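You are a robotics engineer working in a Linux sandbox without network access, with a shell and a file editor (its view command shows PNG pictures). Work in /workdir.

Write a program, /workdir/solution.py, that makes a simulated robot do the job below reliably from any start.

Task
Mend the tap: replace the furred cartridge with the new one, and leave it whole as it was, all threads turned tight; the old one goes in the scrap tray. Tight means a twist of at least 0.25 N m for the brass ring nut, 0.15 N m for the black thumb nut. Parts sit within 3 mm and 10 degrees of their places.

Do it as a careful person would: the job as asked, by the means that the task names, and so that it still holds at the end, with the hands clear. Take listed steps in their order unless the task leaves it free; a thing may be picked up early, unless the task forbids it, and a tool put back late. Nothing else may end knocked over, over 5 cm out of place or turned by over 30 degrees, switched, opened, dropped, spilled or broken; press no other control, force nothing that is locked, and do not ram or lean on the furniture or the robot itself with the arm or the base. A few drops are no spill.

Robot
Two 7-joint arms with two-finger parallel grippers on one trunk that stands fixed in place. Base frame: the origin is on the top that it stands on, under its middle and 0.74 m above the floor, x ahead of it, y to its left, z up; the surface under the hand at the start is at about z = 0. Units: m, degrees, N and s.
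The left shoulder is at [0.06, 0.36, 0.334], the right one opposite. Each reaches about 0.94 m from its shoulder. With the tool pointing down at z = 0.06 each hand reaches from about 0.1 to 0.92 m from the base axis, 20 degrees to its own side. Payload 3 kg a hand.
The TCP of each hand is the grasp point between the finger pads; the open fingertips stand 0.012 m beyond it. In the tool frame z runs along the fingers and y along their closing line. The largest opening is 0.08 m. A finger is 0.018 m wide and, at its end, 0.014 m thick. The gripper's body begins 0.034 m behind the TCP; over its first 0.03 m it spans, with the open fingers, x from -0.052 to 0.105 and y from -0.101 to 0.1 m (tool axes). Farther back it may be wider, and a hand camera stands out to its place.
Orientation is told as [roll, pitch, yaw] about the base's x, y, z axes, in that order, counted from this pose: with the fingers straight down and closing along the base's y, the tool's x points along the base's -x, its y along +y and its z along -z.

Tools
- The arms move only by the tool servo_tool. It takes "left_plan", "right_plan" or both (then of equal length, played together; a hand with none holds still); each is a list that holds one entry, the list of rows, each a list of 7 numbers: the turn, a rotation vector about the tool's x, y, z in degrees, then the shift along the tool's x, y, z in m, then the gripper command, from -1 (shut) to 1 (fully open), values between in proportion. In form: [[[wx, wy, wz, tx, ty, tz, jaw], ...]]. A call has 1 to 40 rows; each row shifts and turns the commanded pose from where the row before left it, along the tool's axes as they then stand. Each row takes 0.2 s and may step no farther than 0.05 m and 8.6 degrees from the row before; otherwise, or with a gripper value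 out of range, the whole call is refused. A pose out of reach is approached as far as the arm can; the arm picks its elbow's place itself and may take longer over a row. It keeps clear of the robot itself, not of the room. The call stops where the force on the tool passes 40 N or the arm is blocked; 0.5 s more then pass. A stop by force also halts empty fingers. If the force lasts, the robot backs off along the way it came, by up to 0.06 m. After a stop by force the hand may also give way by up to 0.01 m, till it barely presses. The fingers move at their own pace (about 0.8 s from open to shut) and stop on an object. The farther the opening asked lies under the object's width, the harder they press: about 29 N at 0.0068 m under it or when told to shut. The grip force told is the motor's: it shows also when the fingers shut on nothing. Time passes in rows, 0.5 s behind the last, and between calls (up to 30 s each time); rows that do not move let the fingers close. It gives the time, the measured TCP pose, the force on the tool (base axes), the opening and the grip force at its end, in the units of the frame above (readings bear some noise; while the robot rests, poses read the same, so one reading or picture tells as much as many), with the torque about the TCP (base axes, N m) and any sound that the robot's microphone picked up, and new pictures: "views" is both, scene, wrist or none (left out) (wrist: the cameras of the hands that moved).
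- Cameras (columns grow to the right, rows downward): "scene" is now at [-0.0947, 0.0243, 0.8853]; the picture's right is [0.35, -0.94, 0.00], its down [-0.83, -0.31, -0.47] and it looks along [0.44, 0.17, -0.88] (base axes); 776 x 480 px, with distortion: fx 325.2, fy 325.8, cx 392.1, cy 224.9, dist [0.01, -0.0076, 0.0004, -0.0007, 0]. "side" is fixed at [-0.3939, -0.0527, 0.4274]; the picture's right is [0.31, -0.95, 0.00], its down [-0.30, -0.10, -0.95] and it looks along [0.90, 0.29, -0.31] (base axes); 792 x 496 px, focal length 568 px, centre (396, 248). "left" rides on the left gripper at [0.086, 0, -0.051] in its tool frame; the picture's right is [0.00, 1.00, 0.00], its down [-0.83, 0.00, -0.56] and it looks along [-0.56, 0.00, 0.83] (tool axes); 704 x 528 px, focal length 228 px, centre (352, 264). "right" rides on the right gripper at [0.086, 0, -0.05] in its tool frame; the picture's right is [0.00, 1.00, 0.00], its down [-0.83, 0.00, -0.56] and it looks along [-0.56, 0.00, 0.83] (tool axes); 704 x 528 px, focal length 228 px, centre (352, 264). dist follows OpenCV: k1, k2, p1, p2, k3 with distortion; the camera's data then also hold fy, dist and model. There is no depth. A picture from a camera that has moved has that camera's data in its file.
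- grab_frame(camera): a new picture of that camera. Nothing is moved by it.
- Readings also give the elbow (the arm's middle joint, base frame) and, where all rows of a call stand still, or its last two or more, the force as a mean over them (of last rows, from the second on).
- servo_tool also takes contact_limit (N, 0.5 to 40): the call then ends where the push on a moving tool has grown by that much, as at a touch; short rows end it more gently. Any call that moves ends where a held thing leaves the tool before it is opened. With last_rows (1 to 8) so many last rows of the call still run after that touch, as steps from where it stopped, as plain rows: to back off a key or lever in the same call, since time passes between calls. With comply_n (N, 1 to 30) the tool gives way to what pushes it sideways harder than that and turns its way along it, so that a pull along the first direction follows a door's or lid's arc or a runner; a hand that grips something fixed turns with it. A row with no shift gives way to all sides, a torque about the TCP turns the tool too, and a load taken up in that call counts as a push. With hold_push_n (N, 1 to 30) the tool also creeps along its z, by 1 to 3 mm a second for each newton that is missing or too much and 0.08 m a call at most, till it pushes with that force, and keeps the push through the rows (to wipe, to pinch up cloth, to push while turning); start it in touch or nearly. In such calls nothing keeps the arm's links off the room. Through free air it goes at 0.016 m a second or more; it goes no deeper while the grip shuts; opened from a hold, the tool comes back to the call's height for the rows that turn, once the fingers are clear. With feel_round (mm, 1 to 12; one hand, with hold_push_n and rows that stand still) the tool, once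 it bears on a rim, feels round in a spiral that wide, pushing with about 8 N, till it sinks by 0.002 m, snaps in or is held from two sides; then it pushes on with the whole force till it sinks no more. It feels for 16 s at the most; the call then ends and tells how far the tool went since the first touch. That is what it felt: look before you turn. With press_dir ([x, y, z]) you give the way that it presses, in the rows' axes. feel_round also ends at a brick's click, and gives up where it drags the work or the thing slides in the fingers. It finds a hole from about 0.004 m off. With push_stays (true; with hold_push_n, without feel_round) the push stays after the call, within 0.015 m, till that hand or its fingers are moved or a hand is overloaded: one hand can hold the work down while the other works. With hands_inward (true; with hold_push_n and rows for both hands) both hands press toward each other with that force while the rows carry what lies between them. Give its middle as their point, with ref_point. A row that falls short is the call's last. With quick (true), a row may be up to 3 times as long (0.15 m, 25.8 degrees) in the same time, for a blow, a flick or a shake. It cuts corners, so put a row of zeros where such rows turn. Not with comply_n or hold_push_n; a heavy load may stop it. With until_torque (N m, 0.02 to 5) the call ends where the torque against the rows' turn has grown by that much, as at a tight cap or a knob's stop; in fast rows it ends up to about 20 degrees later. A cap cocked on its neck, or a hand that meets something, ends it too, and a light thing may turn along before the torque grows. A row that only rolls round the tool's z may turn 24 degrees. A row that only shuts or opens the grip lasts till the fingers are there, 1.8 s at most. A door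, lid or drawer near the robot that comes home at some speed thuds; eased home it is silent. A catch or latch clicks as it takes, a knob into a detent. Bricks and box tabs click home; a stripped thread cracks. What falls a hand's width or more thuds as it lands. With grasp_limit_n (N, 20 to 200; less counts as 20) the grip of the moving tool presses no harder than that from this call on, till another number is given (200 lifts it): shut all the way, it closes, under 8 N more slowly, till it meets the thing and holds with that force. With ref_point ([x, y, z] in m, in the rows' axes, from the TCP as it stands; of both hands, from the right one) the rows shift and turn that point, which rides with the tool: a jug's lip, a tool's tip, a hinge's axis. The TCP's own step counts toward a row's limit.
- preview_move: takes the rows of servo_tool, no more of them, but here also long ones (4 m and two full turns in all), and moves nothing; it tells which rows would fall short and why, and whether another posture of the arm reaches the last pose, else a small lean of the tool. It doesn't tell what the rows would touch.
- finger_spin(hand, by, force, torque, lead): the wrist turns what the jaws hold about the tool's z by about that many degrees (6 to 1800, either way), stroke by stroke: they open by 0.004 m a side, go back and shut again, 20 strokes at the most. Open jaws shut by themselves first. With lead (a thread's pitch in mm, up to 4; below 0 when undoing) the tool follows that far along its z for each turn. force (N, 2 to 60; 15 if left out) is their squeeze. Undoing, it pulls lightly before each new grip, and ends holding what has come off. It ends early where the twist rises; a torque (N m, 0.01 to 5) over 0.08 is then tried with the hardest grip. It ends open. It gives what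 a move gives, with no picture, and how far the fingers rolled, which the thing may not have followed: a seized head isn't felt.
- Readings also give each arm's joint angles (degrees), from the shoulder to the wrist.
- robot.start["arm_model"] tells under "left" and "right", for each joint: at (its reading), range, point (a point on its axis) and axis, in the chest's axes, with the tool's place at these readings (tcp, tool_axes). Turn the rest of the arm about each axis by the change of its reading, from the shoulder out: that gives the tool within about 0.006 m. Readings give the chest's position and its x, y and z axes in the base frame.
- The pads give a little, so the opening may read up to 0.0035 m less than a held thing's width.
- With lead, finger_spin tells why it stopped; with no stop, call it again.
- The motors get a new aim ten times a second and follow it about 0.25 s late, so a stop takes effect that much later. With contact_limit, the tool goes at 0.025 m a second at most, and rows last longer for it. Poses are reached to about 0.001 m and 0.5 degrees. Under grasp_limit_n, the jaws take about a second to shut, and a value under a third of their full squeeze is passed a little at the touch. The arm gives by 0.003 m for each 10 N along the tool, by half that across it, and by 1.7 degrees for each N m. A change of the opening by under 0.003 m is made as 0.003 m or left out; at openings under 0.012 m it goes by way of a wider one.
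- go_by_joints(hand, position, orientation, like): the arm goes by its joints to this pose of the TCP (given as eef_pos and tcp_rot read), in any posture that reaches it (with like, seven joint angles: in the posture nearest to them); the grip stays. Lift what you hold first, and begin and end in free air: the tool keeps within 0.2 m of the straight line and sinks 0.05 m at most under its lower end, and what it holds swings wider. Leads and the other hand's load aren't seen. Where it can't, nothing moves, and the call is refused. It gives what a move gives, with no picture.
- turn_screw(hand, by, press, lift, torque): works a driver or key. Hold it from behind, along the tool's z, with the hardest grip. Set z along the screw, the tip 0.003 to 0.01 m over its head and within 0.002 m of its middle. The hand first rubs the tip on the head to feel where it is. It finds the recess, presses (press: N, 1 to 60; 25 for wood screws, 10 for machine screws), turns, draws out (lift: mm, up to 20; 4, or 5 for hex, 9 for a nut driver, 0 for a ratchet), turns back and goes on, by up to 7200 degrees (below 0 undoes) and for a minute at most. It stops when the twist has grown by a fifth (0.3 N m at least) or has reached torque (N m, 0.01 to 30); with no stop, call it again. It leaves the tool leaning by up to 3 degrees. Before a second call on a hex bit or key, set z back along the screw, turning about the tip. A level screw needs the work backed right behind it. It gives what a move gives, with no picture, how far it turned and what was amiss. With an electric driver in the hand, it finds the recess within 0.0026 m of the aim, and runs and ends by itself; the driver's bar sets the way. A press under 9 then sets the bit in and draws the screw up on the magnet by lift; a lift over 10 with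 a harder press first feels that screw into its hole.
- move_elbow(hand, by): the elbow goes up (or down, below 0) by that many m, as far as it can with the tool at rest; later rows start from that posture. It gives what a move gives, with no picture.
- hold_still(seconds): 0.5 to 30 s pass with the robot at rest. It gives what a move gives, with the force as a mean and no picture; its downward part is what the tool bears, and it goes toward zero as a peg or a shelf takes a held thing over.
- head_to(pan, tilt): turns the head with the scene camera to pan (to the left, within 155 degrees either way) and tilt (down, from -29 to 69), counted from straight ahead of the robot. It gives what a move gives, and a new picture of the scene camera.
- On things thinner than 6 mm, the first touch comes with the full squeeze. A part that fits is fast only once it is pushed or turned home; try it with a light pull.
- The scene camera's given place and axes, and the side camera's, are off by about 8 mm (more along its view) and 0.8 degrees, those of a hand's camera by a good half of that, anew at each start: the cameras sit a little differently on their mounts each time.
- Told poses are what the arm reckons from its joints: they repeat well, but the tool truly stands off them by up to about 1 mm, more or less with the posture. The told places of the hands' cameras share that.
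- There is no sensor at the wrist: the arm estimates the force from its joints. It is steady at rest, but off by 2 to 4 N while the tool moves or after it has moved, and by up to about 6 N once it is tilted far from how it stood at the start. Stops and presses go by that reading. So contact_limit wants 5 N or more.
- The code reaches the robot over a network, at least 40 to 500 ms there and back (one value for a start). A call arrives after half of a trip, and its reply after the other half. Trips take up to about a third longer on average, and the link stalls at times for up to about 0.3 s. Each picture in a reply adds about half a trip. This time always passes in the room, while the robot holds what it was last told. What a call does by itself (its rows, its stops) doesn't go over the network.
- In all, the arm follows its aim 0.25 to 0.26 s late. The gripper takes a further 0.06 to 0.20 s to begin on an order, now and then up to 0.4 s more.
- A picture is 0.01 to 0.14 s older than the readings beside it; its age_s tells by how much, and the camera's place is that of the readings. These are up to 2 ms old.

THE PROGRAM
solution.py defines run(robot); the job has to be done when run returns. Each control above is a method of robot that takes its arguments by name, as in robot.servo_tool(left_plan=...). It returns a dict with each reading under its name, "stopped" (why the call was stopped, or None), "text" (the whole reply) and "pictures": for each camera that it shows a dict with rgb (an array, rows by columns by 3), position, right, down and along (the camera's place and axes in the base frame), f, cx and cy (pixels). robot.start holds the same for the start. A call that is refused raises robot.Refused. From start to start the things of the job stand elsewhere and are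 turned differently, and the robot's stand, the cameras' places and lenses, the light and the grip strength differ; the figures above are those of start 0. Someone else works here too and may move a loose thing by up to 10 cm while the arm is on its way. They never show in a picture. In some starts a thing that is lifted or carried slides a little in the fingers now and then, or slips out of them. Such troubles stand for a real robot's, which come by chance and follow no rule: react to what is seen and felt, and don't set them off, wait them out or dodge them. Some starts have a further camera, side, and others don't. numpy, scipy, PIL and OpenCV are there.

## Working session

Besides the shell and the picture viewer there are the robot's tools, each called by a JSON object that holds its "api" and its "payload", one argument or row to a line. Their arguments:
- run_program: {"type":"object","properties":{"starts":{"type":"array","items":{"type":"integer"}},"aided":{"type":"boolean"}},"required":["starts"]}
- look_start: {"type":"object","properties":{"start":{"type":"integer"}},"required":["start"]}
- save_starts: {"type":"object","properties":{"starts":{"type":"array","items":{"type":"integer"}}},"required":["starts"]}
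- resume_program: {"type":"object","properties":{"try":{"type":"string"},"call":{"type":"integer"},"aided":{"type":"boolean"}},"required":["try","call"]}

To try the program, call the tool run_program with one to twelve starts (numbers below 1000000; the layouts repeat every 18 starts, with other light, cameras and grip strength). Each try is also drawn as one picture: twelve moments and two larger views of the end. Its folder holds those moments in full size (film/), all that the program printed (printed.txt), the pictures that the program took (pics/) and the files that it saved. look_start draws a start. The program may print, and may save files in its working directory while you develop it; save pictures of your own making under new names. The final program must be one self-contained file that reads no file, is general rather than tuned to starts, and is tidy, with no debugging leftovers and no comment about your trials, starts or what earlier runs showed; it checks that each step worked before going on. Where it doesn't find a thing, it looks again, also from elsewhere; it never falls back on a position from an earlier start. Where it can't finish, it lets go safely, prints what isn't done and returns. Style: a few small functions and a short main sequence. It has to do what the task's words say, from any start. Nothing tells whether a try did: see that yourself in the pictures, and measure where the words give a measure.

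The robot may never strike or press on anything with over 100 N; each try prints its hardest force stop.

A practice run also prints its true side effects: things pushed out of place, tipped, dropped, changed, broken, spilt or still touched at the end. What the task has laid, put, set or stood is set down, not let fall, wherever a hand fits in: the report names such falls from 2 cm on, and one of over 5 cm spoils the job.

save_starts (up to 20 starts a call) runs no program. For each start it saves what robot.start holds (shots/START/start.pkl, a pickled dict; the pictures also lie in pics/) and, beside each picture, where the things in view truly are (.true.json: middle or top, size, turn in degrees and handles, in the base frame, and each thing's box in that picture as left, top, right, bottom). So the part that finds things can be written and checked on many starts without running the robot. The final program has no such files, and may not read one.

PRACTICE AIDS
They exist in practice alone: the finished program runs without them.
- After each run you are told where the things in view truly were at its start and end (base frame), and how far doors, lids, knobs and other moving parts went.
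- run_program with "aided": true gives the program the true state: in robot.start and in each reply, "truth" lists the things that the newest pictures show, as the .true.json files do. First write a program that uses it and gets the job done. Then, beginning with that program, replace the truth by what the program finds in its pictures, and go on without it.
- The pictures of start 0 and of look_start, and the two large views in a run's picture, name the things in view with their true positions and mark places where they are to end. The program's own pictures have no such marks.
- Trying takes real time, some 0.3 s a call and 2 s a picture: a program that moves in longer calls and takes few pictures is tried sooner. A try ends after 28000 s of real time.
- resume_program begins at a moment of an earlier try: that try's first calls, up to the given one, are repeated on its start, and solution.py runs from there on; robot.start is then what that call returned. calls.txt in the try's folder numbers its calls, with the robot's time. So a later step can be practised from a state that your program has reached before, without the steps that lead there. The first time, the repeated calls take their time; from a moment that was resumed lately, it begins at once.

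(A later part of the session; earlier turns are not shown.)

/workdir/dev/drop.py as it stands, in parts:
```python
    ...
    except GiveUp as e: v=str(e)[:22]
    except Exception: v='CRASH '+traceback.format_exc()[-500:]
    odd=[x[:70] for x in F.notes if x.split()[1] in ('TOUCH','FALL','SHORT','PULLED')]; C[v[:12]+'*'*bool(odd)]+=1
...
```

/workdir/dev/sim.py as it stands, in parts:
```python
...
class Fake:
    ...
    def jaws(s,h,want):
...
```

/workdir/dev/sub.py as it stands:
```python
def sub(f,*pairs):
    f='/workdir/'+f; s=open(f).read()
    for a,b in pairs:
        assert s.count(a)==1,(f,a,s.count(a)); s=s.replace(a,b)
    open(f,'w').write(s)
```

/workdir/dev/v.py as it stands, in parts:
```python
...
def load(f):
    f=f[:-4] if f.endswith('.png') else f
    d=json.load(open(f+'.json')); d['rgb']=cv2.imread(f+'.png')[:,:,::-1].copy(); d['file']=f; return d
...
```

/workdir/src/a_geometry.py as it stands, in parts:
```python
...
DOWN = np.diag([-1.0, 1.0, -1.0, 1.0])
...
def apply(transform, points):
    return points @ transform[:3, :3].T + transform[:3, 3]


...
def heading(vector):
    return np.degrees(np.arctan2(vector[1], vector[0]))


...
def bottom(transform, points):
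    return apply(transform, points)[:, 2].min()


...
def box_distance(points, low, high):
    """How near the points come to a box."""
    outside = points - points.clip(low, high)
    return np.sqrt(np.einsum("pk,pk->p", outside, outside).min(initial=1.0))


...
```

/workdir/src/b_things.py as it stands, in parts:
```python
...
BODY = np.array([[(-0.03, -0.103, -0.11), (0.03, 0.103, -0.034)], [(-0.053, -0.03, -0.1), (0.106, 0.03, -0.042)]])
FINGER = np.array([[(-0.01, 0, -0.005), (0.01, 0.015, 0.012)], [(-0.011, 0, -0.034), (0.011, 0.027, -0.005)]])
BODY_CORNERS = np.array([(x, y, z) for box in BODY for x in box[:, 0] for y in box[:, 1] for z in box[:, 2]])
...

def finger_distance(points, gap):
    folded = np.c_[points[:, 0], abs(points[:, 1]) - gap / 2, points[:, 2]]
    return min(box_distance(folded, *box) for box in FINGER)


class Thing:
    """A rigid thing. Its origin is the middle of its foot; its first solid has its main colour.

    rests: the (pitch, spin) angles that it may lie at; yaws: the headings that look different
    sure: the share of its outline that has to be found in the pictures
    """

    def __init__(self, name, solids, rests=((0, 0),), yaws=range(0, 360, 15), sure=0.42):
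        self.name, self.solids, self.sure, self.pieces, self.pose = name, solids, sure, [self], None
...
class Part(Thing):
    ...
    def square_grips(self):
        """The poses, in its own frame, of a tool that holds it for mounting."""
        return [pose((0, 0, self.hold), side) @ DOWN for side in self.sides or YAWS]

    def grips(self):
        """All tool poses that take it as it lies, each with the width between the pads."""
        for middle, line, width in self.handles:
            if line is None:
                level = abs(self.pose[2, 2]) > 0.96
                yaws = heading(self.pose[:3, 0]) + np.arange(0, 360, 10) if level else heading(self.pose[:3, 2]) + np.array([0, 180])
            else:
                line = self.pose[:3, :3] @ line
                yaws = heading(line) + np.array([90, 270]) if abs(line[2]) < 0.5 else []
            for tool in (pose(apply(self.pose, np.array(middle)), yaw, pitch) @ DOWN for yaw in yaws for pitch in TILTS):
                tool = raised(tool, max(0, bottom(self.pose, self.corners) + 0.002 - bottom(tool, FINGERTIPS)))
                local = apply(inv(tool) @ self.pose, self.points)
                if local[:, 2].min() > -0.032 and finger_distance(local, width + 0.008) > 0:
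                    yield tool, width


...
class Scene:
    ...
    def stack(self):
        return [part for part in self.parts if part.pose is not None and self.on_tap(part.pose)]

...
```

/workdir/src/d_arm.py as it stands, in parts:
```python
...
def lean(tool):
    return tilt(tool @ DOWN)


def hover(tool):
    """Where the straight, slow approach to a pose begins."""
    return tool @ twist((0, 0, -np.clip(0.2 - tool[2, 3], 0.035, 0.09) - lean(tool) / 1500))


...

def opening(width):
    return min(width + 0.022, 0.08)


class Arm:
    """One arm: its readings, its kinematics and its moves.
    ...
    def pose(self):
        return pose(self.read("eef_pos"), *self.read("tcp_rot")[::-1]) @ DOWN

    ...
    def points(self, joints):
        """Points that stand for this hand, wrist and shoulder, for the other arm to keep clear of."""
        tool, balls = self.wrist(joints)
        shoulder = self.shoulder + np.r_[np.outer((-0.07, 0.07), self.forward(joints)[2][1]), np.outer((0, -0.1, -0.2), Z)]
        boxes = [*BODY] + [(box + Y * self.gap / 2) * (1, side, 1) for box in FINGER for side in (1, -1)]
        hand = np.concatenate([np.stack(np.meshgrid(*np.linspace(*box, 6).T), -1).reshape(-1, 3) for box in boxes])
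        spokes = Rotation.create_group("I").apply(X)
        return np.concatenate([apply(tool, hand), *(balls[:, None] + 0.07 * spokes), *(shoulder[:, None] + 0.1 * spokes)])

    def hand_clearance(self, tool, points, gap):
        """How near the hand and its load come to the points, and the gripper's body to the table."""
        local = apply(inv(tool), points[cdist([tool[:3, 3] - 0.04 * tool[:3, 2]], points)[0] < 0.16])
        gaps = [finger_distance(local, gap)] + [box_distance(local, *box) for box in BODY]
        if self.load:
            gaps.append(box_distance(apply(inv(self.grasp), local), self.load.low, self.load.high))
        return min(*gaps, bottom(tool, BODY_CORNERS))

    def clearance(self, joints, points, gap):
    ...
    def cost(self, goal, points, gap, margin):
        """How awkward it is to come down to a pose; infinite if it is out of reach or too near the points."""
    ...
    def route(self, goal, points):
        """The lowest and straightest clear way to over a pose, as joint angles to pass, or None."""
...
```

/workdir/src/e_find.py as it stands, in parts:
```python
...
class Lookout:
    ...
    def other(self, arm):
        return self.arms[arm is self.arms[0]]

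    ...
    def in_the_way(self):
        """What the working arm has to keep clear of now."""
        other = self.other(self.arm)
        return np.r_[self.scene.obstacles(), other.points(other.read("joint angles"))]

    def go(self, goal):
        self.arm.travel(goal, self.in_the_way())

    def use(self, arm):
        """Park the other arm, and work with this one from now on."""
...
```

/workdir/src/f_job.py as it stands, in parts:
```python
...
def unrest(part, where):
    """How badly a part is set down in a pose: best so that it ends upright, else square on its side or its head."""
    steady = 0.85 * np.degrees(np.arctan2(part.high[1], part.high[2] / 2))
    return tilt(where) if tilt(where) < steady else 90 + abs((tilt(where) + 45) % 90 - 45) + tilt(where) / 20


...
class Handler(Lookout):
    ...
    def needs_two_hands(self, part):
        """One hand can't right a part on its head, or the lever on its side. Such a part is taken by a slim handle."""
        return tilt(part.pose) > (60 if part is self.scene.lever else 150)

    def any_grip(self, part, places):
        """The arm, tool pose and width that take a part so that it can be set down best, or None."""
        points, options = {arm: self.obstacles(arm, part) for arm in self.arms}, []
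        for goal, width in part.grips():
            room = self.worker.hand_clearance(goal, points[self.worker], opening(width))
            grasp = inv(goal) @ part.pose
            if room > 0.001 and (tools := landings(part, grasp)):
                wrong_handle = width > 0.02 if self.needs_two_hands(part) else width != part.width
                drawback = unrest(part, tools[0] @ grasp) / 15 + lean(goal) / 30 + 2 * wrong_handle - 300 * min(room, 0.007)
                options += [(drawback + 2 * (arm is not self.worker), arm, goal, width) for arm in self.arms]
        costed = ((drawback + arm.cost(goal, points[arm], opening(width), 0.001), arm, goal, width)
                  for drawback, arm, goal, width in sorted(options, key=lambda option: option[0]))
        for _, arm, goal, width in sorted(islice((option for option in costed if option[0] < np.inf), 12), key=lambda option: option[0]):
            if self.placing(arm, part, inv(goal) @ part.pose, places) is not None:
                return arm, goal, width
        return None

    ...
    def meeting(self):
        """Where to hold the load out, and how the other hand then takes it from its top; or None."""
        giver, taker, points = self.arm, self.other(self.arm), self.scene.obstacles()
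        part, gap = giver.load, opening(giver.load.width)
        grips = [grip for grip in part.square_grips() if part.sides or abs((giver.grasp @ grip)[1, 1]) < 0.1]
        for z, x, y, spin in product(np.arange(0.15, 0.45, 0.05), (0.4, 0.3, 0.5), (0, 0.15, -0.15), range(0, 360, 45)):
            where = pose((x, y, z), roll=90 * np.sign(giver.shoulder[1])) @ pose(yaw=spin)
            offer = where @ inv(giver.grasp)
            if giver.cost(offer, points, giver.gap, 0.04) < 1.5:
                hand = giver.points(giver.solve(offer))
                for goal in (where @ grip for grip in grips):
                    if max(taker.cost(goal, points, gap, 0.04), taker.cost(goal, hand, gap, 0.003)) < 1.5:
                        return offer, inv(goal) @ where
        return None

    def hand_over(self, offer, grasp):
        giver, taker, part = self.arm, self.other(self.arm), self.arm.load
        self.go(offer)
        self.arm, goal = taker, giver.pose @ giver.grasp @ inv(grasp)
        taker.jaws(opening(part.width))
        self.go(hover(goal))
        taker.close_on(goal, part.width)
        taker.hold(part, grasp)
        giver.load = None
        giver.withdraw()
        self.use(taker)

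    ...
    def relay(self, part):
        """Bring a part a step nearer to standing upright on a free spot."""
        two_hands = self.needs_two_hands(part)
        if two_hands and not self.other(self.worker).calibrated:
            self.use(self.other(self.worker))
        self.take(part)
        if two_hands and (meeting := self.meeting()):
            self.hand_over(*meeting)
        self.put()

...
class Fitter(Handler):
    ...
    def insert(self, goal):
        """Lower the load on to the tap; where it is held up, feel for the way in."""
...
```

```bash
cd /workdir && python3 - <<'EOF'
import sys; sys.path.insert(0,'dev')
from sub import sub
sub('src/b_things.py',
 ('''    return min(box_distance(folded, *box) for box in FINGER)
''','''    return min(box_distance(folded, *box) for box in FINGER)


def hand_distance(points, gap):
    return min(finger_distance(points, gap), *(box_distance(points, *box) for box in BODY))


def hand_points(gap):
    boxes = [*BODY] + [(box + Y * gap / 2) * (1, side, 1) for box in FINGER for side in (1, -1)]
    return np.concatenate([np.stack(np.meshgrid(*np.linspace(*box, 8).T), -1).reshape(-1, 3) for box in boxes])
'''),
 ('''    def grips(self):''','''    def counter_grips(self, grasp, width):
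        """The square grips that a second hand has room for."""
        hand, across = apply(inv(grasp), hand_points(width)), heading(inv(grasp)[:3, 1])
        grips = [pose((0, 0, self.hold), side) @ DOWN for side in self.sides or (across, across + 180)]
        return [grip for grip in grips if hand_distance(apply(inv(grip), hand), opening(self.width)) > 0.003]

    def grips(self):'''),
 ('''def finger_distance(points, gap):''','''def opening(width):
    return min(width + 0.022, 0.08)


def finger_distance(points, gap):'''))
sub('src/d_arm.py',
 ('''def opening(width):
    return min(width + 0.022, 0.08)


''',''),
 ('''        boxes = [*BODY] + [(box + Y * self.gap / 2) * (1, side, 1) for box in FINGER for side in (1, -1)]
        hand = np.concatenate([np.stack(np.meshgrid(*np.linspace(*box, 6).T), -1).reshape(-1, 3) for box in boxes])
        spokes = Rotation.create_group("I").apply(X)
''','''        hand, spokes = hand_points(self.gap), Rotation.create_group("I").apply(X)
'''),
 ('''        gaps = [finger_distance(local, gap)] + [box_distance(local, *box) for box in BODY]
        if self.load:
            gaps.append(box_distance(apply(inv(self.grasp), local), self.load.low, self.load.high))
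        return min(*gaps, bottom(tool, BODY_CORNERS))
''','''        of_load = box_distance(apply(inv(self.grasp), local), self.load.low, self.load.high) if self.load else 1
        return min(hand_distance(local, gap), of_load, bottom(tool, BODY_CORNERS))
'''))
sub('src/f_job.py',
 ('''                wrong_handle = width > 0.02 if self.needs_two_hands(part) else width != part.width
                drawback = unrest(part, tools[0] @ grasp) / 15 + lean(goal) / 30 + 2 * wrong_handle - 300 * min(room, 0.007)
''','''                if self.needs_two_hands(part):
                    drawback = 6 * (not part.counter_grips(grasp, width))
                else:
                    drawback = unrest(part, tools[0] @ grasp) / 15 + 2 * (width != part.width)
                drawback += lean(goal) / 30 - 300 * min(room, 0.007)
'''),
 ('''or the lever on its side. Such a part is taken by a slim handle."""''','''or the lever on its side."""'''),
 ('''        grips = [grip for grip in part.square_grips() if part.sides or abs((giver.grasp @ grip)[1, 1]) < 0.1]
        for z, x, y, spin in product(np.arange(0.15, 0.45, 0.05), (0.4, 0.3, 0.5), (0, 0.15, -0.15), range(0, 360, 45)):
''','''        grips = part.counter_grips(giver.grasp, giver.gap)
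        for z, x, y, spin in product(np.arange(0.15, 0.45, 0.05), (0.4, 0.3, 0.5), (0, 0.15, -0.15), range(0, 360, 45)):
'''),
 ('if giver.cost(offer, points, giver.gap, 0.04) < 1.5:','if grips and giver.cost(offer, points, giver.gap, 0.04) < 1.5:'),
 ('taker.cost(goal, hand, gap, 0.003))','taker.cost(goal, hand, gap, 0.002))'))
EOF
V=1 python3 dev/drop.py 71,88 - .12 2>&1 | cut -c1-200 | grep -v placing | head -30; V=1 D=1 python3 dev/drop.py 83,90,3 - .12 2>&1 | cut -c1-250 | grep -v "placing" | awk '!s[$0]++' | head -30
```

```text
   any_grip left ['(380 41 19 y134 t90)', ''] ('left', '(388 49 19 y134 t180)', 0.021)
   meeting left [] False
   inspect left ['(431 491 19 y18 t90)', ''] True
   any_grip left ['(431 491 19 y18 t90)', ''] ('left', '(487 522 16 y18 t165)', 0.007)
   meeting left [] True
   any_grip left ['(273 278 19 y153 t90)', ''] ('right', '(269 269 19 y153 t180)', 0.021)
   meeting right [] False
   inspect right ['(429 281 19 y-180 t90)', ''] True
   any_grip right ['(429 281 19 y-180 t90)', ''] ('left', '(429 292 19 y-180 t180)', 0.021)
   meeting left [] False
   inspect left ['(451 491 19 y18 t90)', ''] True
   any_grip left ['(451 491 19 y18 t90)', ''] ('left', '(507 522 16 y18 t165)', 0.007)
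   meeting left [] True
   !! Trying again: there is no free way for the hand.
   inspect left ['(444 512 19 y18 t90)', ''] True
   inspect left ['(444 512 19 y18 t90)', ''] True
   any_grip left ['(444 512 19 y18 t90)', ''] ('left', '(508 520 27 y-162 t170)', 0.007)
   meeting left [] True
{'OK': 2}
     {'all': 398, 'narrow': 0, 'touch': 33, 'tl': 0, 'tr': 0, 'ways': 32} best 0.0000
   any_grip left ['(325 242 18 y-72 t0)', ''] False
   drag left ['(325 242 18 y-72 t0)'] False
   !! Trying again: there was no room to take the mixer lever.
   inspect left ['(325 242 18 y-72 t0)', ''] True
83 l mixer lever (39 -32 18 y63 t0) -> (39 -32 18 y63 t0) too much went wrong cpu 36 [] ['there was no room to take ']
     {'all': 398, 'narrow': 0, 'touch': 41, 'tl': 0, 'tr': 0, 'ways': 34} best 0.0000
   any_grip left ['(318 234 18 y71 t0)', ''] False
   drag left ['(318 234 18 y71 t0)'] False
   any_grip left ['(408 371 0 y160 t0)', ''] ('left', '(408 371 64 y70 t180)', 0.009)
   inspect left ['(415 486 0 y-180 t0)', ''] True
   inspect left ['(318 234 18 y71 t0)', ''] True
90 l mixer lever (50 -31 18 y-154 t0) -> (50 -31 18 y-154 t0) too much went wrong cpu 41 [] ['there was no room to take ']
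     {'all': 46, 'narrow': 4, 'hand': 4, 'land': 4, 'lik': 4, 'lclr': 0, 'lhov': 4, 'lok': 0, 'rik': 1, 'rclr': 1, 'rhov': 0, 'rok': 0, 'touch': 256, 'tl': 0, 'tr': 0, 'ways': 59} best 0.0091
   any_grip right ['(11 -141 12 y150 t90)', ''] False
   drag right ['(11 -141 12 y150 t90)'] False
   !! Trying again: there was no room to take the black thumb nut.
   inspect right ['(11 -141 12 y150 t90)', ''] True
3 r black thumb nut (-252 -181 12 y-165 t90) -> (-252 -181 12 y-165 t90) too much went wrong cpu 84 [] ['there was no room to take ']
{'too much wen': 3}
```

```bash
cd /workdir && python3 - <<'EOF'
import sys; sys.path.insert(0,'dev')
from sub import sub
sub('src/f_job.py',
 ('''                    if max(taker.cost(goal, points, gap, 0.04), taker.cost(goal, hand, gap, 0.002)) < 1.5:
''','''                    if (max(taker.cost(goal, points, gap, 0.04), taker.cost(goal, hand, gap, 0.002)) < 1.5
                            and taker.route(hover(goal), np.r_[points, hand]) and giver.route(offer, self.in_the_way())):
'''),
 ('''        self.go(offer)
        self.arm, goal = taker, giver.pose @ giver.grasp @ inv(grasp)
        taker.jaws(opening(part.width))
''','''        self.go(offer)
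        self.arm, goal = taker, giver.pose @ giver.grasp @ inv(grasp)
'''),
 ('''        if two_hands and not self.other(self.worker).calibrated:
            self.use(self.other(self.worker))
''','''        for arm in self.arms * two_hands:
            if not arm.calibrated:
                self.use(arm)
            arm.jaws(opening(part.width))
'''))
EOF
(timeout 560 python3 dev/drop.py 200 249 .12 > /tmp/d1.txt 2>&1 & (python3 dev/drop.py 71,88 - .12; timeout 500 python3 dev/sim.py 0 5 .15 .5) > /tmp/d2.txt 2>&1; wait); cat /tmp/d1.txt /tmp/d2.txt | cut -c1-230
```

```text
200 l chrome cover (-43 -153 0 y151 t0) -> (-43 -153 0 y151 t0) CRASH Traceback (most recent call last):
  File "/workdir/dev/drop.py", line 57, in <module>
    try: J.attempt(J.scrap if k==4 else J.fit_on,p); v='OK' if (W.in_tray(w) if k==4 else apart(w.pose,W.seat(w))<.003) else 'WRONG'
         ~~~~~~~~~^^^^^^^^^^^^^^^^^^^^^^^^^^^^^^^^^
  File "f_job", line 340, in attempt
  File "f_job", line 316, in fit_on
  File "f_job", line 284, in make_ready
  File "f_job", line 238, in relay
TypeError: can't multiply sequence by non-int of type 'numpy.bool'
 cpu 0 [] []
201 r new cartridge (124 -227 18 y156 t90) -> (124 -227 18 y156 t90) CRASH Traceback (most recent call last):
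  File "/workdir/dev/drop.py", line 57, in <module>
    try: J.attempt(J.scrap if k==4 else J.fit_on,p); v='OK' if (W.in_tray(w) if k==4 else apart(w.pose,W.seat(w))<.003) else 'WRONG'
         ~~~~~~~~~^^^^^^^^^^^^^^^^^^^^^^^^^^^^^^^^^
  File "f_job", line 340, in attempt
  File "f_job", line 316, in fit_on
  File "f_job", line 284, in make_ready
  File "f_job", line 238, in relay
TypeError: can't multiply sequence by non-int of type 'numpy.bool'
 cpu 0 [] []
202 l mixer lever (154 30 19 y-162 t90) -> (154 30 19 y-162 t90) CRASH Traceback (most recent call last):
  File "/workdir/dev/drop.py", line 57, in <module>
    try: J.attempt(J.scrap if k==4 else J.fit_on,p); v='OK' if (W.in_tray(w) if k==4 else apart(w.pose,W.seat(w))<.003) else 'WRONG'
         ~~~~~~~~~^^^^^^^^^^^^^^^^^^^^^^^^^^^^^^^^^
  File "f_job", line 340, in attempt
  File "f_job", line 316, in fit_on
  File "f_job", line 284, in make_ready
  File "f_job", line 238, in relay
TypeError: can't multiply sequence by non-int of type 'numpy.bool'
 cpu 0 [] []
203 l brass ring nut (-50 -110 0 y-111 t0) -> (-50 -110 0 y-111 t0) CRASH Traceback (most recent call last):
  File "/workdir/dev/drop.py", line 57, in <module>
    try: J.attempt(J.scrap if k==4 else J.fit_on,p); v='OK' if (W.in_tray(w) if k==4 else apart(w.pose,W.seat(w))<.003) else 'WRONG'
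         ~~~~~~~~~^^^^^^^^^^^^^^^^^^^^^^^^^^^^^^^^^
  File "f_job", line 340, in attempt
  File "f_job", line 316, in fit_on
  File "f_job", line 284, in make_ready
  File "f_job", line 238, in relay
TypeError: can't multiply sequence by non-int of type 'numpy.bool'
 cpu 0 [] []
204 r chrome cover (-176 205 0 y49 t0) -> (-176 205 0 y49 t0) CRASH Traceback (most recent call last):
  File "/workdir/dev/drop.py", line 57, in <module>
    try: J.attempt(J.scrap if k==4 else J.fit_on,p); v='OK' if (W.in_tray(w) if k==4 else apart(w.pose,W.seat(w))<.003) else 'WRONG'
         ~~~~~~~~~^^^^^^^^^^^^^^^^^^^^^^^^^^^^^^^^^
  File "f_job", line 340, in attempt
  File "f_job", line 316, in fit_on
  File "f_job", line 284, in make_ready
  File "f_job", line 238, in relay
TypeError: can't multiply sequence by non-int of type 'numpy.bool'
 cpu 0 [] []
205 l new cartridge (-148 -39 17 y168 t90) -> (-148 -39 17 y168 t90) CRASH Traceback (most recent call last):
  File "/workdir/dev/drop.py", line 57, in <module>
    try: J.attempt(J.scrap if k==4 else J.fit_on,p); v='OK' if (W.in_tray(w) if k==4 else apart(w.pose,W.seat(w))<.003) else 'WRONG'
         ~~~~~~~~~^^^^^^^^^^^^^^^^^^^^^^^^^^^^^^^^^
  File "f_job", line 340, in attempt
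  File "f_job", line 316, in fit_on
  File "f_job", line 284, in make_ready
  File "f_job", line 238, in relay
TypeError: can't multiply sequence by non-int of type 'numpy.bool'
 cpu 0 [] []
207 l mixer lever (121 -145 19 y37 t90) -> (121 -145 19 y37 t90) CRASH Traceback (most recent call last):
  File "/workdir/dev/drop.py", line 57, in <module>
    try: J.attempt(J.scrap if k==4 else J.fit_on,p); v='OK' if (W.in_tray(w) if k==4 else apart(w.pose,W.seat(w))<.003) else 'WRONG'
         ~~~~~~~~~^^^^^^^^^^^^^^^^^^^^^^^^^^^^^^^^^
  File "f_job", line 340, in attempt
  File "f_job", line 316, in fit_on
  File "f_job", line 284, in make_ready
  File "f_job", line 238, in relay
TypeError: can't multiply sequence by non-int of type 'numpy.bool'
 cpu 0 [] []
209 l mixer lever (157 96 0 y65 t0) -> (157 96 0 y65 t0) CRASH Traceback (most recent call last):
  File "/workdir/dev/drop.py", line 57, in <module>
    try: J.attempt(J.scrap if k==4 else J.fit_on,p); v='OK' if (W.in_tray(w) if k==4 else apart(w.pose,W.seat(w))<.003) else 'WRONG'
         ~~~~~~~~~^^^^^^^^^^^^^^^^^^^^^^^^^^^^^^^^^
  File "f_job", line 340, in attempt
  File "f_job", line 316, in fit_on
  File "f_job", line 284, in make_ready
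  File "f_job", line 238, in relay
TypeError: can't multiply sequence by non-int of type 'numpy.bool'
 cpu 0 [] []
210 l brass ring nut (-2 -94 24 y-148 t90) -> (-2 -94 24 y-148 t90) CRASH Traceback (most recent call last):
  File "/workdir/dev/drop.py", line 57, in <module>
    try: J.attempt(J.scrap if k==4 else J.fit_on,p); v='OK' if (W.in_tray(w) if k==4 else apart(w.pose,W.seat(w))<.003) else 'WRONG'
         ~~~~~~~~~^^^^^^^^^^^^^^^^^^^^^^^^^^^^^^^^^
  File "f_job", line 340, in attempt
  File "f_job", line 316, in fit_on
  File "f_job", line 284, in make_ready
  File "f_job", line 238, in relay
TypeError: can't multiply sequence by non-int of type 'numpy.bool'
 cpu 0 [] []
211 r mixer lever (89 -94 19 y177 t90) -> (89 -94 19 y177 t90) CRASH Traceback (most recent call last):
  File "/workdir/dev/drop.py", line 57, in <module>
    try: J.attempt(J.scrap if k==4 else J.fit_on,p); v='OK' if (W.in_tray(w) if k==4 else apart(w.pose,W.seat(w))<.003) else 'WRONG'
         ~~~~~~~~~^^^^^^^^^^^^^^^^^^^^^^^^^^^^^^^^^
  File "f_job", line 340, in attempt
  File "f_job", line 316, in fit_on
  File "f_job", line 284, in make_ready
  File "f_job", line 238, in relay
TypeError: can't multiply sequence by non-int of type 'numpy.bool'
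 cpu 0 [] []
212 l chrome cover (16 -222 28 y17 t180) -> (16 -222 28 y17 t180) CRASH Traceback (most recent call last):
  File "/workdir/dev/drop.py", line 57, in <module>
    try: J.attempt(J.scrap if k==4 else J.fit_on,p); v='OK' if (W.in_tray(w) if k==4 else apart(w.pose,W.seat(w))<.003) else 'WRONG'
         ~~~~~~~~~^^^^^^^^^^^^^^^^^^^^^^^^^^^^^^^^^
  File "f_job", line 340, in attempt
  File "f_job", line 316, in fit_on
  File "f_job", line 284, in make_ready
  File "f_job", line 238, in relay
TypeError: can't multiply sequence by non-int of type 'numpy.bool'
 cpu 0 [] []
213 r brass ring nut (-63 -105 0 y-172 t0) -> (-63 -105 0 y-172 t0) CRASH Traceback (most recent call last):
  File "/workdir/dev/drop.py", line 57, in <module>
    try: J.attempt(J.scrap if k==4 else J.fit_on,p); v='OK' if (W.in_tray(w) if k==4 else apart(w.pose,W.seat(w))<.003) else 'WRONG'
         ~~~~~~~~~^^^^^^^^^^^^^^^^^^^^^^^^^^^^^^^^^
  File "f_job", line 340, in attempt
  File "f_job", line 316, in fit_on
  File "f_job", line 284, in make_ready
  File "f_job", line 238, in relay
TypeError: can't multiply sequence by non-int of type 'numpy.bool'
 cpu 0 [] []
214 l black thumb nut (-116 -65 17 y124 t180) -> (-116 -65 17 y124 t180) CRASH Traceback (most recent call last):
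  File "/workdir/dev/drop.py", line 57, in <module>
    try: J.attempt(J.scrap if k==4 else J.fit_on,p); v='OK' if (W.in_tray(w) if k==4 else apart(w.pose,W.seat(w))<.003) else 'WRONG'
         ~~~~~~~~~^^^^^^^^^^^^^^^^^^^^^^^^^^^^^^^^^
  File "f_job", line 340, in attempt
  File "f_job", line 316, in fit_on
  File "f_job", line 284, in make_ready
  File "f_job", line 238, in relay
TypeError: can't multiply sequence by non-int of type 'numpy.bool'
 cpu 0 [] []
215 l new cartridge (102 100 17 y54 t90) -> (102 100 17 y54 t90) CRASH Traceback (most recent call last):
  File "/workdir/dev/drop.py", line 57, in <module>
    try: J.attempt(J.scrap if k==4 else J.fit_on,p); v='OK' if (W.in_tray(w) if k==4 else apart(w.pose,W.seat(w))<.003) else 'WRONG'
         ~~~~~~~~~^^^^^^^^^^^^^^^^^^^^^^^^^^^^^^^^^
  File "f_job", line 340, in attempt
  File "f_job", line 316, in fit_on
  File "f_job", line 284, in make_ready
  File "f_job", line 238, in relay
TypeError: can't multiply sequence by non-int of type 'numpy.bool'
 cpu 0 [] []
216 l new cartridge (-279 67 18 y-40 t90) -> (-279 67 18 y-40 t90) CRASH Traceback (most recent call last):
  File "/workdir/dev/drop.py", line 57, in <module>
    try: J.attempt(J.scrap if k==4 else J.fit_on,p); v='OK' if (W.in_tray(w) if k==4 else apart(w.pose,W.seat(w))<.003) else 'WRONG'
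         ~~~~~~~~~^^^^^^^^^^^^^^^^^^^^^^^^^^^^^^^^^
  File "f_job", line 340, in attempt
  File "f_job", line 316, in fit_on
  File "f_job", line 284, in make_ready
  File "f_job", line 238, in relay
TypeError: can't multiply sequence by non-int of type 'numpy.bool'
 cpu 0 [] []
218 l new cartridge (19 -130 17 y-104 t90) -> (19 -130 17 y-104 t90) CRASH Traceback (most recent call last):
  File "/workdir/dev/drop.py", line 57, in <module>
    try: J.attempt(J.scrap if k==4 else J.fit_on,p); v='OK' if (W.in_tray(w) if k==4 else apart(w.pose,W.seat(w))<.003) else 'WRONG'
         ~~~~~~~~~^^^^^^^^^^^^^^^^^^^^^^^^^^^^^^^^^
  File "f_job", line 340, in attempt
  File "f_job", line 316, in fit_on
  File "f_job", line 284, in make_ready
  File "f_job", line 238, in relay
TypeError: can't multiply sequence by non-int of type 'numpy.bool'
 cpu 0 [] []
219 r brass ring nut (-129 20 17 y-54 t180) -> (-129 20 17 y-54 t180) CRASH Traceback (most recent call last):
  File "/workdir/dev/drop.py", line 57, in <module>
    try: J.attempt(J.scrap if k==4 else J.fit_on,p); v='OK' if (W.in_tray(w) if k==4 else apart(w.pose,W.seat(w))<.003) else 'WRONG'
         ~~~~~~~~~^^^^^^^^^^^^^^^^^^^^^^^^^^^^^^^^^
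  File "f_job", line 340, in attempt
  File "f_job", line 316, in fit_on
  File "f_job", line 284, in make_ready
  File "f_job", line 238, in relay
TypeError: can't multiply sequence by non-int of type 'numpy.bool'
 cpu 0 [] []
220 l furred cartridge (-210 31 18 y103 t90) -> (-210 31 107 y128 t90) there is no place for  cpu 0 [] []
221 l chrome cover (83 41 28 y28 t90) -> (83 41 28 y28 t90) CRASH Traceback (most recent call last):
  File "/workdir/dev/drop.py", line 57, in <module>
    try: J.attempt(J.scrap if k==4 else J.fit_on,p); v='OK' if (W.in_tray(w) if k==4 else apart(w.pose,W.seat(w))<.003) else 'WRONG'
         ~~~~~~~~~^^^^^^^^^^^^^^^^^^^^^^^^^^^^^^^^^
  File "f_job", line 340, in attempt
  File "f_job", line 316, in fit_on
  File "f_job", line 284, in make_ready
  File "f_job", line 238, in relay
TypeError: can't multiply sequence by non-int of type 'numpy.bool'
 cpu 0 [] []
222 r mixer lever (117 -44 0 y-71 t0) -> (117 -44 0 y-71 t0) CRASH Traceback (most recent call last):
  File "/workdir/dev/drop.py", line 57, in <module>
    try: J.attempt(J.scrap if k==4 else J.fit_on,p); v='OK' if (W.in_tray(w) if k==4 else apart(w.pose,W.seat(w))<.003) else 'WRONG'
         ~~~~~~~~~^^^^^^^^^^^^^^^^^^^^^^^^^^^^^^^^^
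  File "f_job", line 340, in attempt
  File "f_job", line 316, in fit_on
  File "f_job", line 284, in make_ready
  File "f_job", line 238, in relay
TypeError: can't multiply sequence by non-int of type 'numpy.bool'
 cpu 0 [] []
223 l furred cartridge (69 92 18 y102 t90) -> (201 42 18 y126 t90) too much went wrong cpu 17 [] ['there was no room to take ']
224 r chrome cover (210 -260 0 y-52 t0) -> (210 -260 0 y-52 t0) CRASH Traceback (most recent call last):
  File "/workdir/dev/drop.py", line 57, in <module>
    try: J.attempt(J.scrap if k==4 else J.fit_on,p); v='OK' if (W.in_tray(w) if k==4 else apart(w.pose,W.seat(w))<.003) else 'WRONG'
         ~~~~~~~~~^^^^^^^^^^^^^^^^^^^^^^^^^^^^^^^^^
  File "f_job", line 340, in attempt
  File "f_job", line 316, in fit_on
  File "f_job", line 284, in make_ready
  File "f_job", line 238, in relay
TypeError: can't multiply sequence by non-int of type 'numpy.bool'
 cpu 0 [] []
225 l chrome cover (92 6 0 y-131 t0) -> (92 6 0 y-131 t0) CRASH Traceback (most recent call last):
  File "/workdir/dev/drop.py", line 57, in <module>
    try: J.attempt(J.scrap if k==4 else J.fit_on,p); v='OK' if (W.in_tray(w) if k==4 else apart(w.pose,W.seat(w))<.003) else 'WRONG'
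         ~~~~~~~~~^^^^^^^^^^^^^^^^^^^^^^^^^^^^^^^^^
  File "f_job", line 340, in attempt
  File "f_job", line 316, in fit_on
  File "f_job", line 284, in make_ready
  File "f_job", line 238, in relay
TypeError: can't multiply sequence by non-int of type 'numpy.bool'
 cpu 0 [] []
226 r brass ring nut (287 6 21 y85 t180) -> (287 6 21 y85 t180) CRASH Traceback (most recent call last):
  File "/workdir/dev/drop.py", line 57, in <module>
    try: J.attempt(J.scrap if k==4 else J.fit_on,p); v='OK' if (W.in_tray(w) if k==4 else apart(w.pose,W.seat(w))<.003) else 'WRONG'
         ~~~~~~~~~^^^^^^^^^^^^^^^^^^^^^^^^^^^^^^^^^
  File "f_job", line 340, in attempt
  File "f_job", line 316, in fit_on
  File "f_job", line 284, in make_ready
  File "f_job", line 238, in relay
TypeError: can't multiply sequence by non-int of type 'numpy.bool'
 cpu 0 [] []
228 l brass ring nut (-101 151 17 y-6 t180) -> (-101 151 17 y-6 t180) CRASH Traceback (most recent call last):
  File "/workdir/dev/drop.py", line 57, in <module>
    try: J.attempt(J.scrap if k==4 else J.fit_on,p); v='OK' if (W.in_tray(w) if k==4 else apart(w.pose,W.seat(w))<.003) else 'WRONG'
         ~~~~~~~~~^^^^^^^^^^^^^^^^^^^^^^^^^^^^^^^^^
  File "f_job", line 340, in attempt
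  File "f_job", line 316, in fit_on
  File "f_job", line 284, in make_ready
  File "f_job", line 238, in relay
TypeError: can't multiply sequence by non-int of type 'numpy.bool'
 cpu 0 [] []
230 l black thumb nut (258 124 17 y74 t180) -> (258 124 17 y74 t180) CRASH Traceback (most recent call last):
  File "/workdir/dev/drop.py", line 57, in <module>
    try: J.attempt(J.scrap if k==4 else J.fit_on,p); v='OK' if (W.in_tray(w) if k==4 else apart(w.pose,W.seat(w))<.003) else 'WRONG'
         ~~~~~~~~~^^^^^^^^^^^^^^^^^^^^^^^^^^^^^^^^^
  File "f_job", line 340, in attempt
  File "f_job", line 316, in fit_on
  File "f_job", line 284, in make_ready
  File "f_job", line 238, in relay
TypeError: can't multiply sequence by non-int of type 'numpy.bool'
 cpu 0 [] []
231 r chrome cover (-310 -186 28 y-79 t90) -> (-310 -186 28 y-79 t90) CRASH Traceback (most recent call last):
  File "/workdir/dev/drop.py", line 57, in <module>
    try: J.attempt(J.scrap if k==4 else J.fit_on,p); v='OK' if (W.in_tray(w) if k==4 else apart(w.pose,W.seat(w))<.003) else 'WRONG'
         ~~~~~~~~~^^^^^^^^^^^^^^^^^^^^^^^^^^^^^^^^^
  File "f_job", line 340, in attempt
  File "f_job", line 316, in fit_on
  File "f_job", line 284, in make_ready
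  File "f_job", line 238, in relay
TypeError: can't multiply sequence by non-int of type 'numpy.bool'
 cpu 0 [] []
232 l chrome cover (60 -81 28 y73 t180) -> (60 -81 28 y73 t180) CRASH Traceback (most recent call last):
  File "/workdir/dev/drop.py", line 57, in <module>
    try: J.attempt(J.scrap if k==4 else J.fit_on,p); v='OK' if (W.in_tray(w) if k==4 else apart(w.pose,W.seat(w))<.003) else 'WRONG'
         ~~~~~~~~~^^^^^^^^^^^^^^^^^^^^^^^^^^^^^^^^^
  File "f_job", line 340, in attempt
  File "f_job", line 316, in fit_on
  File "f_job", line 284, in make_ready
  File "f_job", line 238, in relay
TypeError: can't multiply sequence by non-int of type 'numpy.bool'
 cpu 0 [] []
235 l chrome cover (286 7 4 y-2 t0) -> (0 0 98 y52 t0) OK cpu 0 ['10 TOUCH left (178 40 38 y45 t180) 0.0'] [' (178 40 38 y45 t180) 0.0']
236 l brass ring nut (-161 111 17 y99 t180) -> (-161 111 17 y99 t180) CRASH Traceback (most recent call last):
  File "/workdir/dev/drop.py", line 57, in <module>
    try: J.attempt(J.scrap if k==4 else J.fit_on,p); v='OK' if (W.in_tray(w) if k==4 else apart(w.pose,W.seat(w))<.003) else 'WRONG'
         ~~~~~~~~~^^^^^^^^^^^^^^^^^^^^^^^^^^^^^^^^^
  File "f_job", line 340, in attempt
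  File "f_job", line 316, in fit_on
  File "f_job", line 284, in make_ready
  File "f_job", line 238, in relay
TypeError: can't multiply sequence by non-int of type 'numpy.bool'
 cpu 0 [] []
237 r chrome cover (-59 142 28 y162 t180) -> (-59 142 28 y162 t180) CRASH Traceback (most recent call last):
  File "/workdir/dev/drop.py", line 57, in <module>
    try: J.attempt(J.scrap if k==4 else J.fit_on,p); v='OK' if (W.in_tray(w) if k==4 else apart(w.pose,W.seat(w))<.003) else 'WRONG'
         ~~~~~~~~~^^^^^^^^^^^^^^^^^^^^^^^^^^^^^^^^^
  File "f_job", line 340, in attempt
  File "f_job", line 316, in fit_on
  File "f_job", line 284, in make_ready
  File "f_job", line 238, in relay
TypeError: can't multiply sequence by non-int of type 'numpy.bool'
 cpu 0 [] []
238 l mixer lever (-172 -103 21 y-24 t180) -> (-172 -103 21 y-24 t180) CRASH Traceback (most recent call last):
  File "/workdir/dev/drop.py", line 57, in <module>
    try: J.attempt(J.scrap if k==4 else J.fit_on,p); v='OK' if (W.in_tray(w) if k==4 else apart(w.pose,W.seat(w))<.003) else 'WRONG'
         ~~~~~~~~~^^^^^^^^^^^^^^^^^^^^^^^^^^^^^^^^^
  File "f_job", line 340, in attempt
  File "f_job", line 316, in fit_on
  File "f_job", line 284, in make_ready
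  File "f_job", line 238, in relay
TypeError: can't multiply sequence by non-int of type 'numpy.bool'
 cpu 0 [] []
239 l black thumb nut (120 119 0 y113 t0) -> (120 119 0 y113 t0) CRASH Traceback (most recent call last):
  File "/workdir/dev/drop.py", line 57, in <module>
    try: J.attempt(J.scrap if k==4 else J.fit_on,p); v='OK' if (W.in_tray(w) if k==4 else apart(w.pose,W.seat(w))<.003) else 'WRONG'
         ~~~~~~~~~^^^^^^^^^^^^^^^^^^^^^^^^^^^^^^^^^
  File "f_job", line 340, in attempt
  File "f_job", line 316, in fit_on
  File "f_job", line 284, in make_ready
  File "f_job", line 238, in relay
TypeError: can't multiply sequence by non-int of type 'numpy.bool'
 cpu 0 [] []
241 l mixer lever (-220 26 0 y65 t0) -> (-220 26 0 y65 t0) CRASH Traceback (most recent call last):
  File "/workdir/dev/drop.py", line 57, in <module>
    try: J.attempt(J.scrap if k==4 else J.fit_on,p); v='OK' if (W.in_tray(w) if k==4 else apart(w.pose,W.seat(w))<.003) else 'WRONG'
         ~~~~~~~~~^^^^^^^^^^^^^^^^^^^^^^^^^^^^^^^^^
  File "f_job", line 340, in attempt
  File "f_job", line 316, in fit_on
  File "f_job", line 284, in make_ready
  File "f_job", line 238, in relay
TypeError: can't multiply sequence by non-int of type 'numpy.bool'
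 cpu 0 [] []
242 r black thumb nut (-185 -135 0 y-62 t0) -> (-185 -135 0 y-62 t0) CRASH Traceback (most recent call last):
  File "/workdir/dev/drop.py", line 57, in <module>
    try: J.attempt(J.scrap if k==4 else J.fit_on,p); v='OK' if (W.in_tray(w) if k==4 else apart(w.pose,W.seat(w))<.003) else 'WRONG'
         ~~~~~~~~~^^^^^^^^^^^^^^^^^^^^^^^^^^^^^^^^^
  File "f_job", line 340, in attempt
  File "f_job", line 316, in fit_on
  File "f_job", line 284, in make_ready
  File "f_job", line 238, in relay
TypeError: can't multiply sequence by non-int of type 'numpy.bool'
 cpu 0 [] []
243 l chrome cover (-157 84 28 y-140 t180) -> (-157 84 28 y-140 t180) CRASH Traceback (most recent call last):
  File "/workdir/dev/drop.py", line 57, in <module>
    try: J.attempt(J.scrap if k==4 else J.fit_on,p); v='OK' if (W.in_tray(w) if k==4 else apart(w.pose,W.seat(w))<.003) else 'WRONG'
         ~~~~~~~~~^^^^^^^^^^^^^^^^^^^^^^^^^^^^^^^^^
  File "f_job", line 340, in attempt
  File "f_job", line 316, in fit_on
  File "f_job", line 284, in make_ready
  File "f_job", line 238, in relay
TypeError: can't multiply sequence by non-int of type 'numpy.bool'
 cpu 0 [] []
244 r black thumb nut (203 -83 12 y-109 t90) -> (203 -83 12 y-109 t90) CRASH Traceback (most recent call last):
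  File "/workdir/dev/drop.py", line 57, in <module>
    try: J.attempt(J.scrap if k==4 else J.fit_on,p); v='OK' if (W.in_tray(w) if k==4 else apart(w.pose,W.seat(w))<.003) else 'WRONG'
         ~~~~~~~~~^^^^^^^^^^^^^^^^^^^^^^^^^^^^^^^^^
  File "f_job", line 340, in attempt
  File "f_job", line 316, in fit_on
  File "f_job", line 284, in make_ready
  File "f_job", line 238, in relay
TypeError: can't multiply sequence by non-int of type 'numpy.bool'
 cpu 0 [] []
245 l mixer lever (182 -149 0 y8 t0) -> (182 -149 0 y8 t0) CRASH Traceback (most recent call last):
  File "/workdir/dev/drop.py", line 57, in <module>
    try: J.attempt(J.scrap if k==4 else J.fit_on,p); v='OK' if (W.in_tray(w) if k==4 else apart(w.pose,W.seat(w))<.003) else 'WRONG'
         ~~~~~~~~~^^^^^^^^^^^^^^^^^^^^^^^^^^^^^^^^^
  File "f_job", line 340, in attempt
  File "f_job", line 316, in fit_on
  File "f_job", line 284, in make_ready
  File "f_job", line 238, in relay
TypeError: can't multiply sequence by non-int of type 'numpy.bool'
 cpu 0 [] []
246 l mixer lever (93 12 21 y37 t180) -> (93 12 21 y37 t180) CRASH Traceback (most recent call last):
  File "/workdir/dev/drop.py", line 57, in <module>
    try: J.attempt(J.scrap if k==4 else J.fit_on,p); v='OK' if (W.in_tray(w) if k==4 else apart(w.pose,W.seat(w))<.003) else 'WRONG'
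         ~~~~~~~~~^^^^^^^^^^^^^^^^^^^^^^^^^^^^^^^^^
  File "f_job", line 340, in attempt
  File "f_job", line 316, in fit_on
  File "f_job", line 284, in make_ready
  File "f_job", line 238, in relay
TypeError: can't multiply sequence by non-int of type 'numpy.bool'
 cpu 0 [] []
247 r brass ring nut (-235 83 24 y-161 t90) -> (-235 83 24 y-161 t90) CRASH Traceback (most recent call last):
  File "/workdir/dev/drop.py", line 57, in <module>
    try: J.attempt(J.scrap if k==4 else J.fit_on,p); v='OK' if (W.in_tray(w) if k==4 else apart(w.pose,W.seat(w))<.003) else 'WRONG'
         ~~~~~~~~~^^^^^^^^^^^^^^^^^^^^^^^^^^^^^^^^^
  File "f_job", line 340, in attempt
  File "f_job", line 316, in fit_on
  File "f_job", line 284, in make_ready
  File "f_job", line 238, in relay
TypeError: can't multiply sequence by non-int of type 'numpy.bool'
 cpu 0 [] []
248 l brass ring nut (77 -136 0 y143 t0) -> (77 -136 0 y143 t0) CRASH Traceback (most recent call last):
  File "/workdir/dev/drop.py", line 57, in <module>
    try: J.attempt(J.scrap if k==4 else J.fit_on,p); v='OK' if (W.in_tray(w) if k==4 else apart(w.pose,W.seat(w))<.003) else 'WRONG'
         ~~~~~~~~~^^^^^^^^^^^^^^^^^^^^^^^^^^^^^^^^^
  File "f_job", line 340, in attempt
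  File "f_job", line 316, in fit_on
  File "f_job", line 284, in make_ready
  File "f_job", line 238, in relay
TypeError: can't multiply sequence by non-int of type 'numpy.bool'
 cpu 0 [] []
{'CRASH Traceb': 38, 'OK': 9, 'there is no ': 1, 'too much wen': 1, 'OK*': 1}
71 l mixer lever (91 150 19 y-91 t90) -> (91 150 19 y-91 t90) CRASH Traceback (most recent call last):
  File "/workdir/dev/drop.py", line 57, in <module>
    try: J.attempt(J.scrap if k==4 else J.fit_on,p); v='OK' if (W.in_tray(w) if k==4 else apart(w.pose,W.seat(w))<.003) else 'WRONG'
         ~~~~~~~~~^^^^^^^^^^^^^^^^^^^^^^^^^^^^^^^^^
  File "f_job", line 340, in attempt
  File "f_job", line 316, in fit_on
  File "f_job", line 284, in make_ready
  File "f_job", line 238, in relay
TypeError: can't multiply sequence by non-int of type 'numpy.bool'
 cpu 0 [] []
88 l mixer lever (-0 -93 19 y-72 t90) -> (-0 -93 19 y-72 t90) CRASH Traceback (most recent call last):
  File "/workdir/dev/drop.py", line 57, in <module>
    try: J.attempt(J.scrap if k==4 else J.fit_on,p); v='OK' if (W.in_tray(w) if k==4 else apart(w.pose,W.seat(w))<.003) else 'WRONG'
         ~~~~~~~~~^^^^^^^^^^^^^^^^^^^^^^^^^^^^^^^^^
  File "f_job", line 340, in attempt
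  File "f_job", line 316, in fit_on
  File "f_job", line 284, in make_ready
  File "f_job", line 238, in relay
TypeError: can't multiply sequence by non-int of type 'numpy.bool'
 cpu 0 [] []
{'CRASH Traceb': 2}
0 CRASH Traceback (most recent call last):
  File "/workdir/dev/sim.py", line 133, in <module>
    try: run(F); v=F.verdict()
         ~~~^^^
  File "f_job", line 369, in run
  File "f_job", line 340, in attempt
  File "<string>", line 27, in g
  File "f_job", line 288, in take_off
  File "f_job", line 284, in make_ready
  File "<string>", line 27, in g
  File "f_job", line 238, in relay
TypeError: can't multiply sequence by non-int of type 'numpy.bool'
 t 63 cpu 59 events 0
1 CRASH Traceback (most recent call last):
  File "/workdir/dev/sim.py", line 133, in <module>
    try: run(F); v=F.verdict()
         ~~~^^^
  File "f_job", line 369, in run
  File "f_job", line 340, in attempt
  File "<string>", line 27, in g
  File "f_job", line 288, in take_off
  File "f_job", line 284, in make_ready
  File "<string>", line 27, in g
  File "f_job", line 238, in relay
TypeError: can't multiply sequence by non-int of type 'numpy.bool'
 t 61 cpu 57 events 0
2 CRASH Traceback (most recent call last):
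  File "/workdir/dev/sim.py", line 133, in <module>
    try: run(F); v=F.verdict()
         ~~~^^^
  File "f_job", line 369, in run
  File "f_job", line 340, in attempt
  File "<string>", line 27, in g
  File "f_job", line 288, in take_off
  File "f_job", line 284, in make_ready
  File "<string>", line 27, in g
  File "f_job", line 238, in relay
TypeError: can't multiply sequence by non-int of type 'numpy.bool'
 t 61 cpu 61 events 0
3 CRASH Traceback (most recent call last):
  File "/workdir/dev/sim.py", line 133, in <module>
    try: run(F); v=F.verdict()
         ~~~^^^
  File "f_job", line 369, in run
  File "f_job", line 340, in attempt
  File "<string>", line 27, in g
  File "f_job", line 288, in take_off
  File "f_job", line 284, in make_ready
  File "<string>", line 27, in g
  File "f_job", line 238, in relay
TypeError: can't multiply sequence by non-int of type 'numpy.bool'
 t 62 cpu 55 events 0
4 CRASH Traceback (most recent call last):
  File "/workdir/dev/sim.py", line 133, in <module>
    try: run(F); v=F.verdict()
         ~~~^^^
  File "f_job", line 369, in run
  File "f_job", line 340, in attempt
  File "<string>", line 27, in g
  File "f_job", line 288, in take_off
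  File "f_job", line 284, in make_ready
  File "<string>", line 27, in g
  File "f_job", line 238, in relay
TypeError: can't multiply sequence by non-int of type 'numpy.bool'
 t 66 cpu 54 events 0
5 CRASH Traceback (most recent call last):
  File "/workdir/dev/sim.py", line 133, in <module>
    try: run(F); v=F.verdict()
         ~~~^^^
  File "f_job", line 369, in run
  File "f_job", line 340, in attempt
  File "<string>", line 27, in g
  File "f_job", line 288, in take_off
  File "f_job", line 284, in make_ready
  File "<string>", line 27, in g
  File "f_job", line 238, in relay
TypeError: can't multiply sequence by non-int of type 'numpy.bool'
 t 63 cpu 58 events 0
```

```bash
cd /workdir && python3 - <<'EOF'
import sys; sys.path.insert(0,'dev')
from sub import sub
sub('src/f_job.py',
 ('''        for arm in self.arms * two_hands:
''','''        for arm in self.arms if two_hands else []:
'''))
EOF
sed -i "s/v='CRASH '+traceback.format_exc()\[-500:\]/v='CRASH '+' | '.join(traceback.format_exc().split('\\\\n')[-3:])/" dev/drop.py
V=1 D=1 python3 dev/drop.py 220,223 - .12 2>&1 | cut -c1-250 | awk '!s[$0]++' | head -30
```

```text
   placing left ['', None, ''] (515 387 15 y180 t180)
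   placing left ['', None, ''] (444 496 14 y-162 t180)
   placing left ['', None, ''] (575 467 27 y180 t180)
   placing left ['', None, ''] (515 567 19 y-162 t180)
     {'all': 64, 'narrow': 27, 'hand': 27, 'land': 27, 'lik': 23, 'lclr': 22, 'lhov': 22, 'lok': 21, 'touch': 1147, 'tl': 850, 'tr': 54, 'ways': 32} best 0.0271
   placing left ['', '(545 374 18 y-32 t90)', '', ''] (205 58 22 y144 t180)
   any_grip left ['(545 374 18 y-32 t90)', ''] ('left', '(599 339 18 y148 t180)', 0.009)
   placing left ['', None, '', ''] False
220 l furred cartridge (-210 31 18 y103 t90) -> (-210 31 107 y128 t90) there is no place for  cpu 0 [] []
   placing left ['', None, ''] (515 387 15 y162 t180)
   placing left ['', None, ''] (485 527 14 y180 t180)
   placing left ['', None, ''] (435 427 27 y162 t180)
   placing left ['', None, ''] (575 467 19 y162 t180)
     {'all': 64, 'narrow': 0, 'touch': 137, 'tl': 102, 'tr': 117, 'ways': 26} best 0.0000
   any_grip left ['(391 133 18 y-33 t90)', ''] False
   inspect left ['(341 136 18 y-9 t90)', ''] True
   drag left ['(341 136 18 y-9 t90)'] True
   !! Trying again: there was no room to take the furred cartridge.
   any_grip left ['(341 136 18 y-9 t90)', ''] False
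   inspect right ['(325 116 18 y-9 t90)', ''] True
   drag right ['(325 116 18 y-9 t90)'] True
   any_grip right ['(325 116 18 y-9 t90)', ''] False
   inspect right ['(341 136 18 y-9 t90)', ''] True
   drag right ['(341 136 18 y-9 t90)'] True
   any_grip right ['(341 136 18 y-9 t90)', ''] False
   inspect left ['(325 116 18 y-9 t90)', ''] True
   drag left ['(325 116 18 y-9 t90)'] True
   any_grip left ['(325 116 18 y-9 t90)', ''] False
   inspect left ['(283 89 18 y-9 t90)', ''] True
   drag left ['(283 89 18 y-9 t90)'] True
```

```bash
cd /workdir && ls runs/019_start121 | grep -v "^v[0-9]" ; ls runs/019_start121/film | head -3; for d in runs/019_start12[0134]; do echo $d; cat $d/printed.txt | head -5 | cut -c1-150; done
```

```text
calls.txt
film
film.png
log.txt
pics
printed.txt
solution.py
00_0s.png
01_37s.png
02_94s.png
runs/019_start120
746 Trying again: the jaws did not get what they were to take.
765 Trying again: the brass ring nut is not where it was.
1179 The tap is mended.
runs/019_start121
541 Trying again: the brass ring nut slipped.
1564 Stopped: the brass ring nut is not to be found. Not done: take off the brass ring nut, scrap the furred cartridge, fit on the new cartridge, fit 
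runs/019_start123
500 Trying again: the brass ring nut slipped.
1366 Trying again: the brass ring nut slipped.
1836 The tap is mended.
runs/019_start124
1111 The tap is mended.
```

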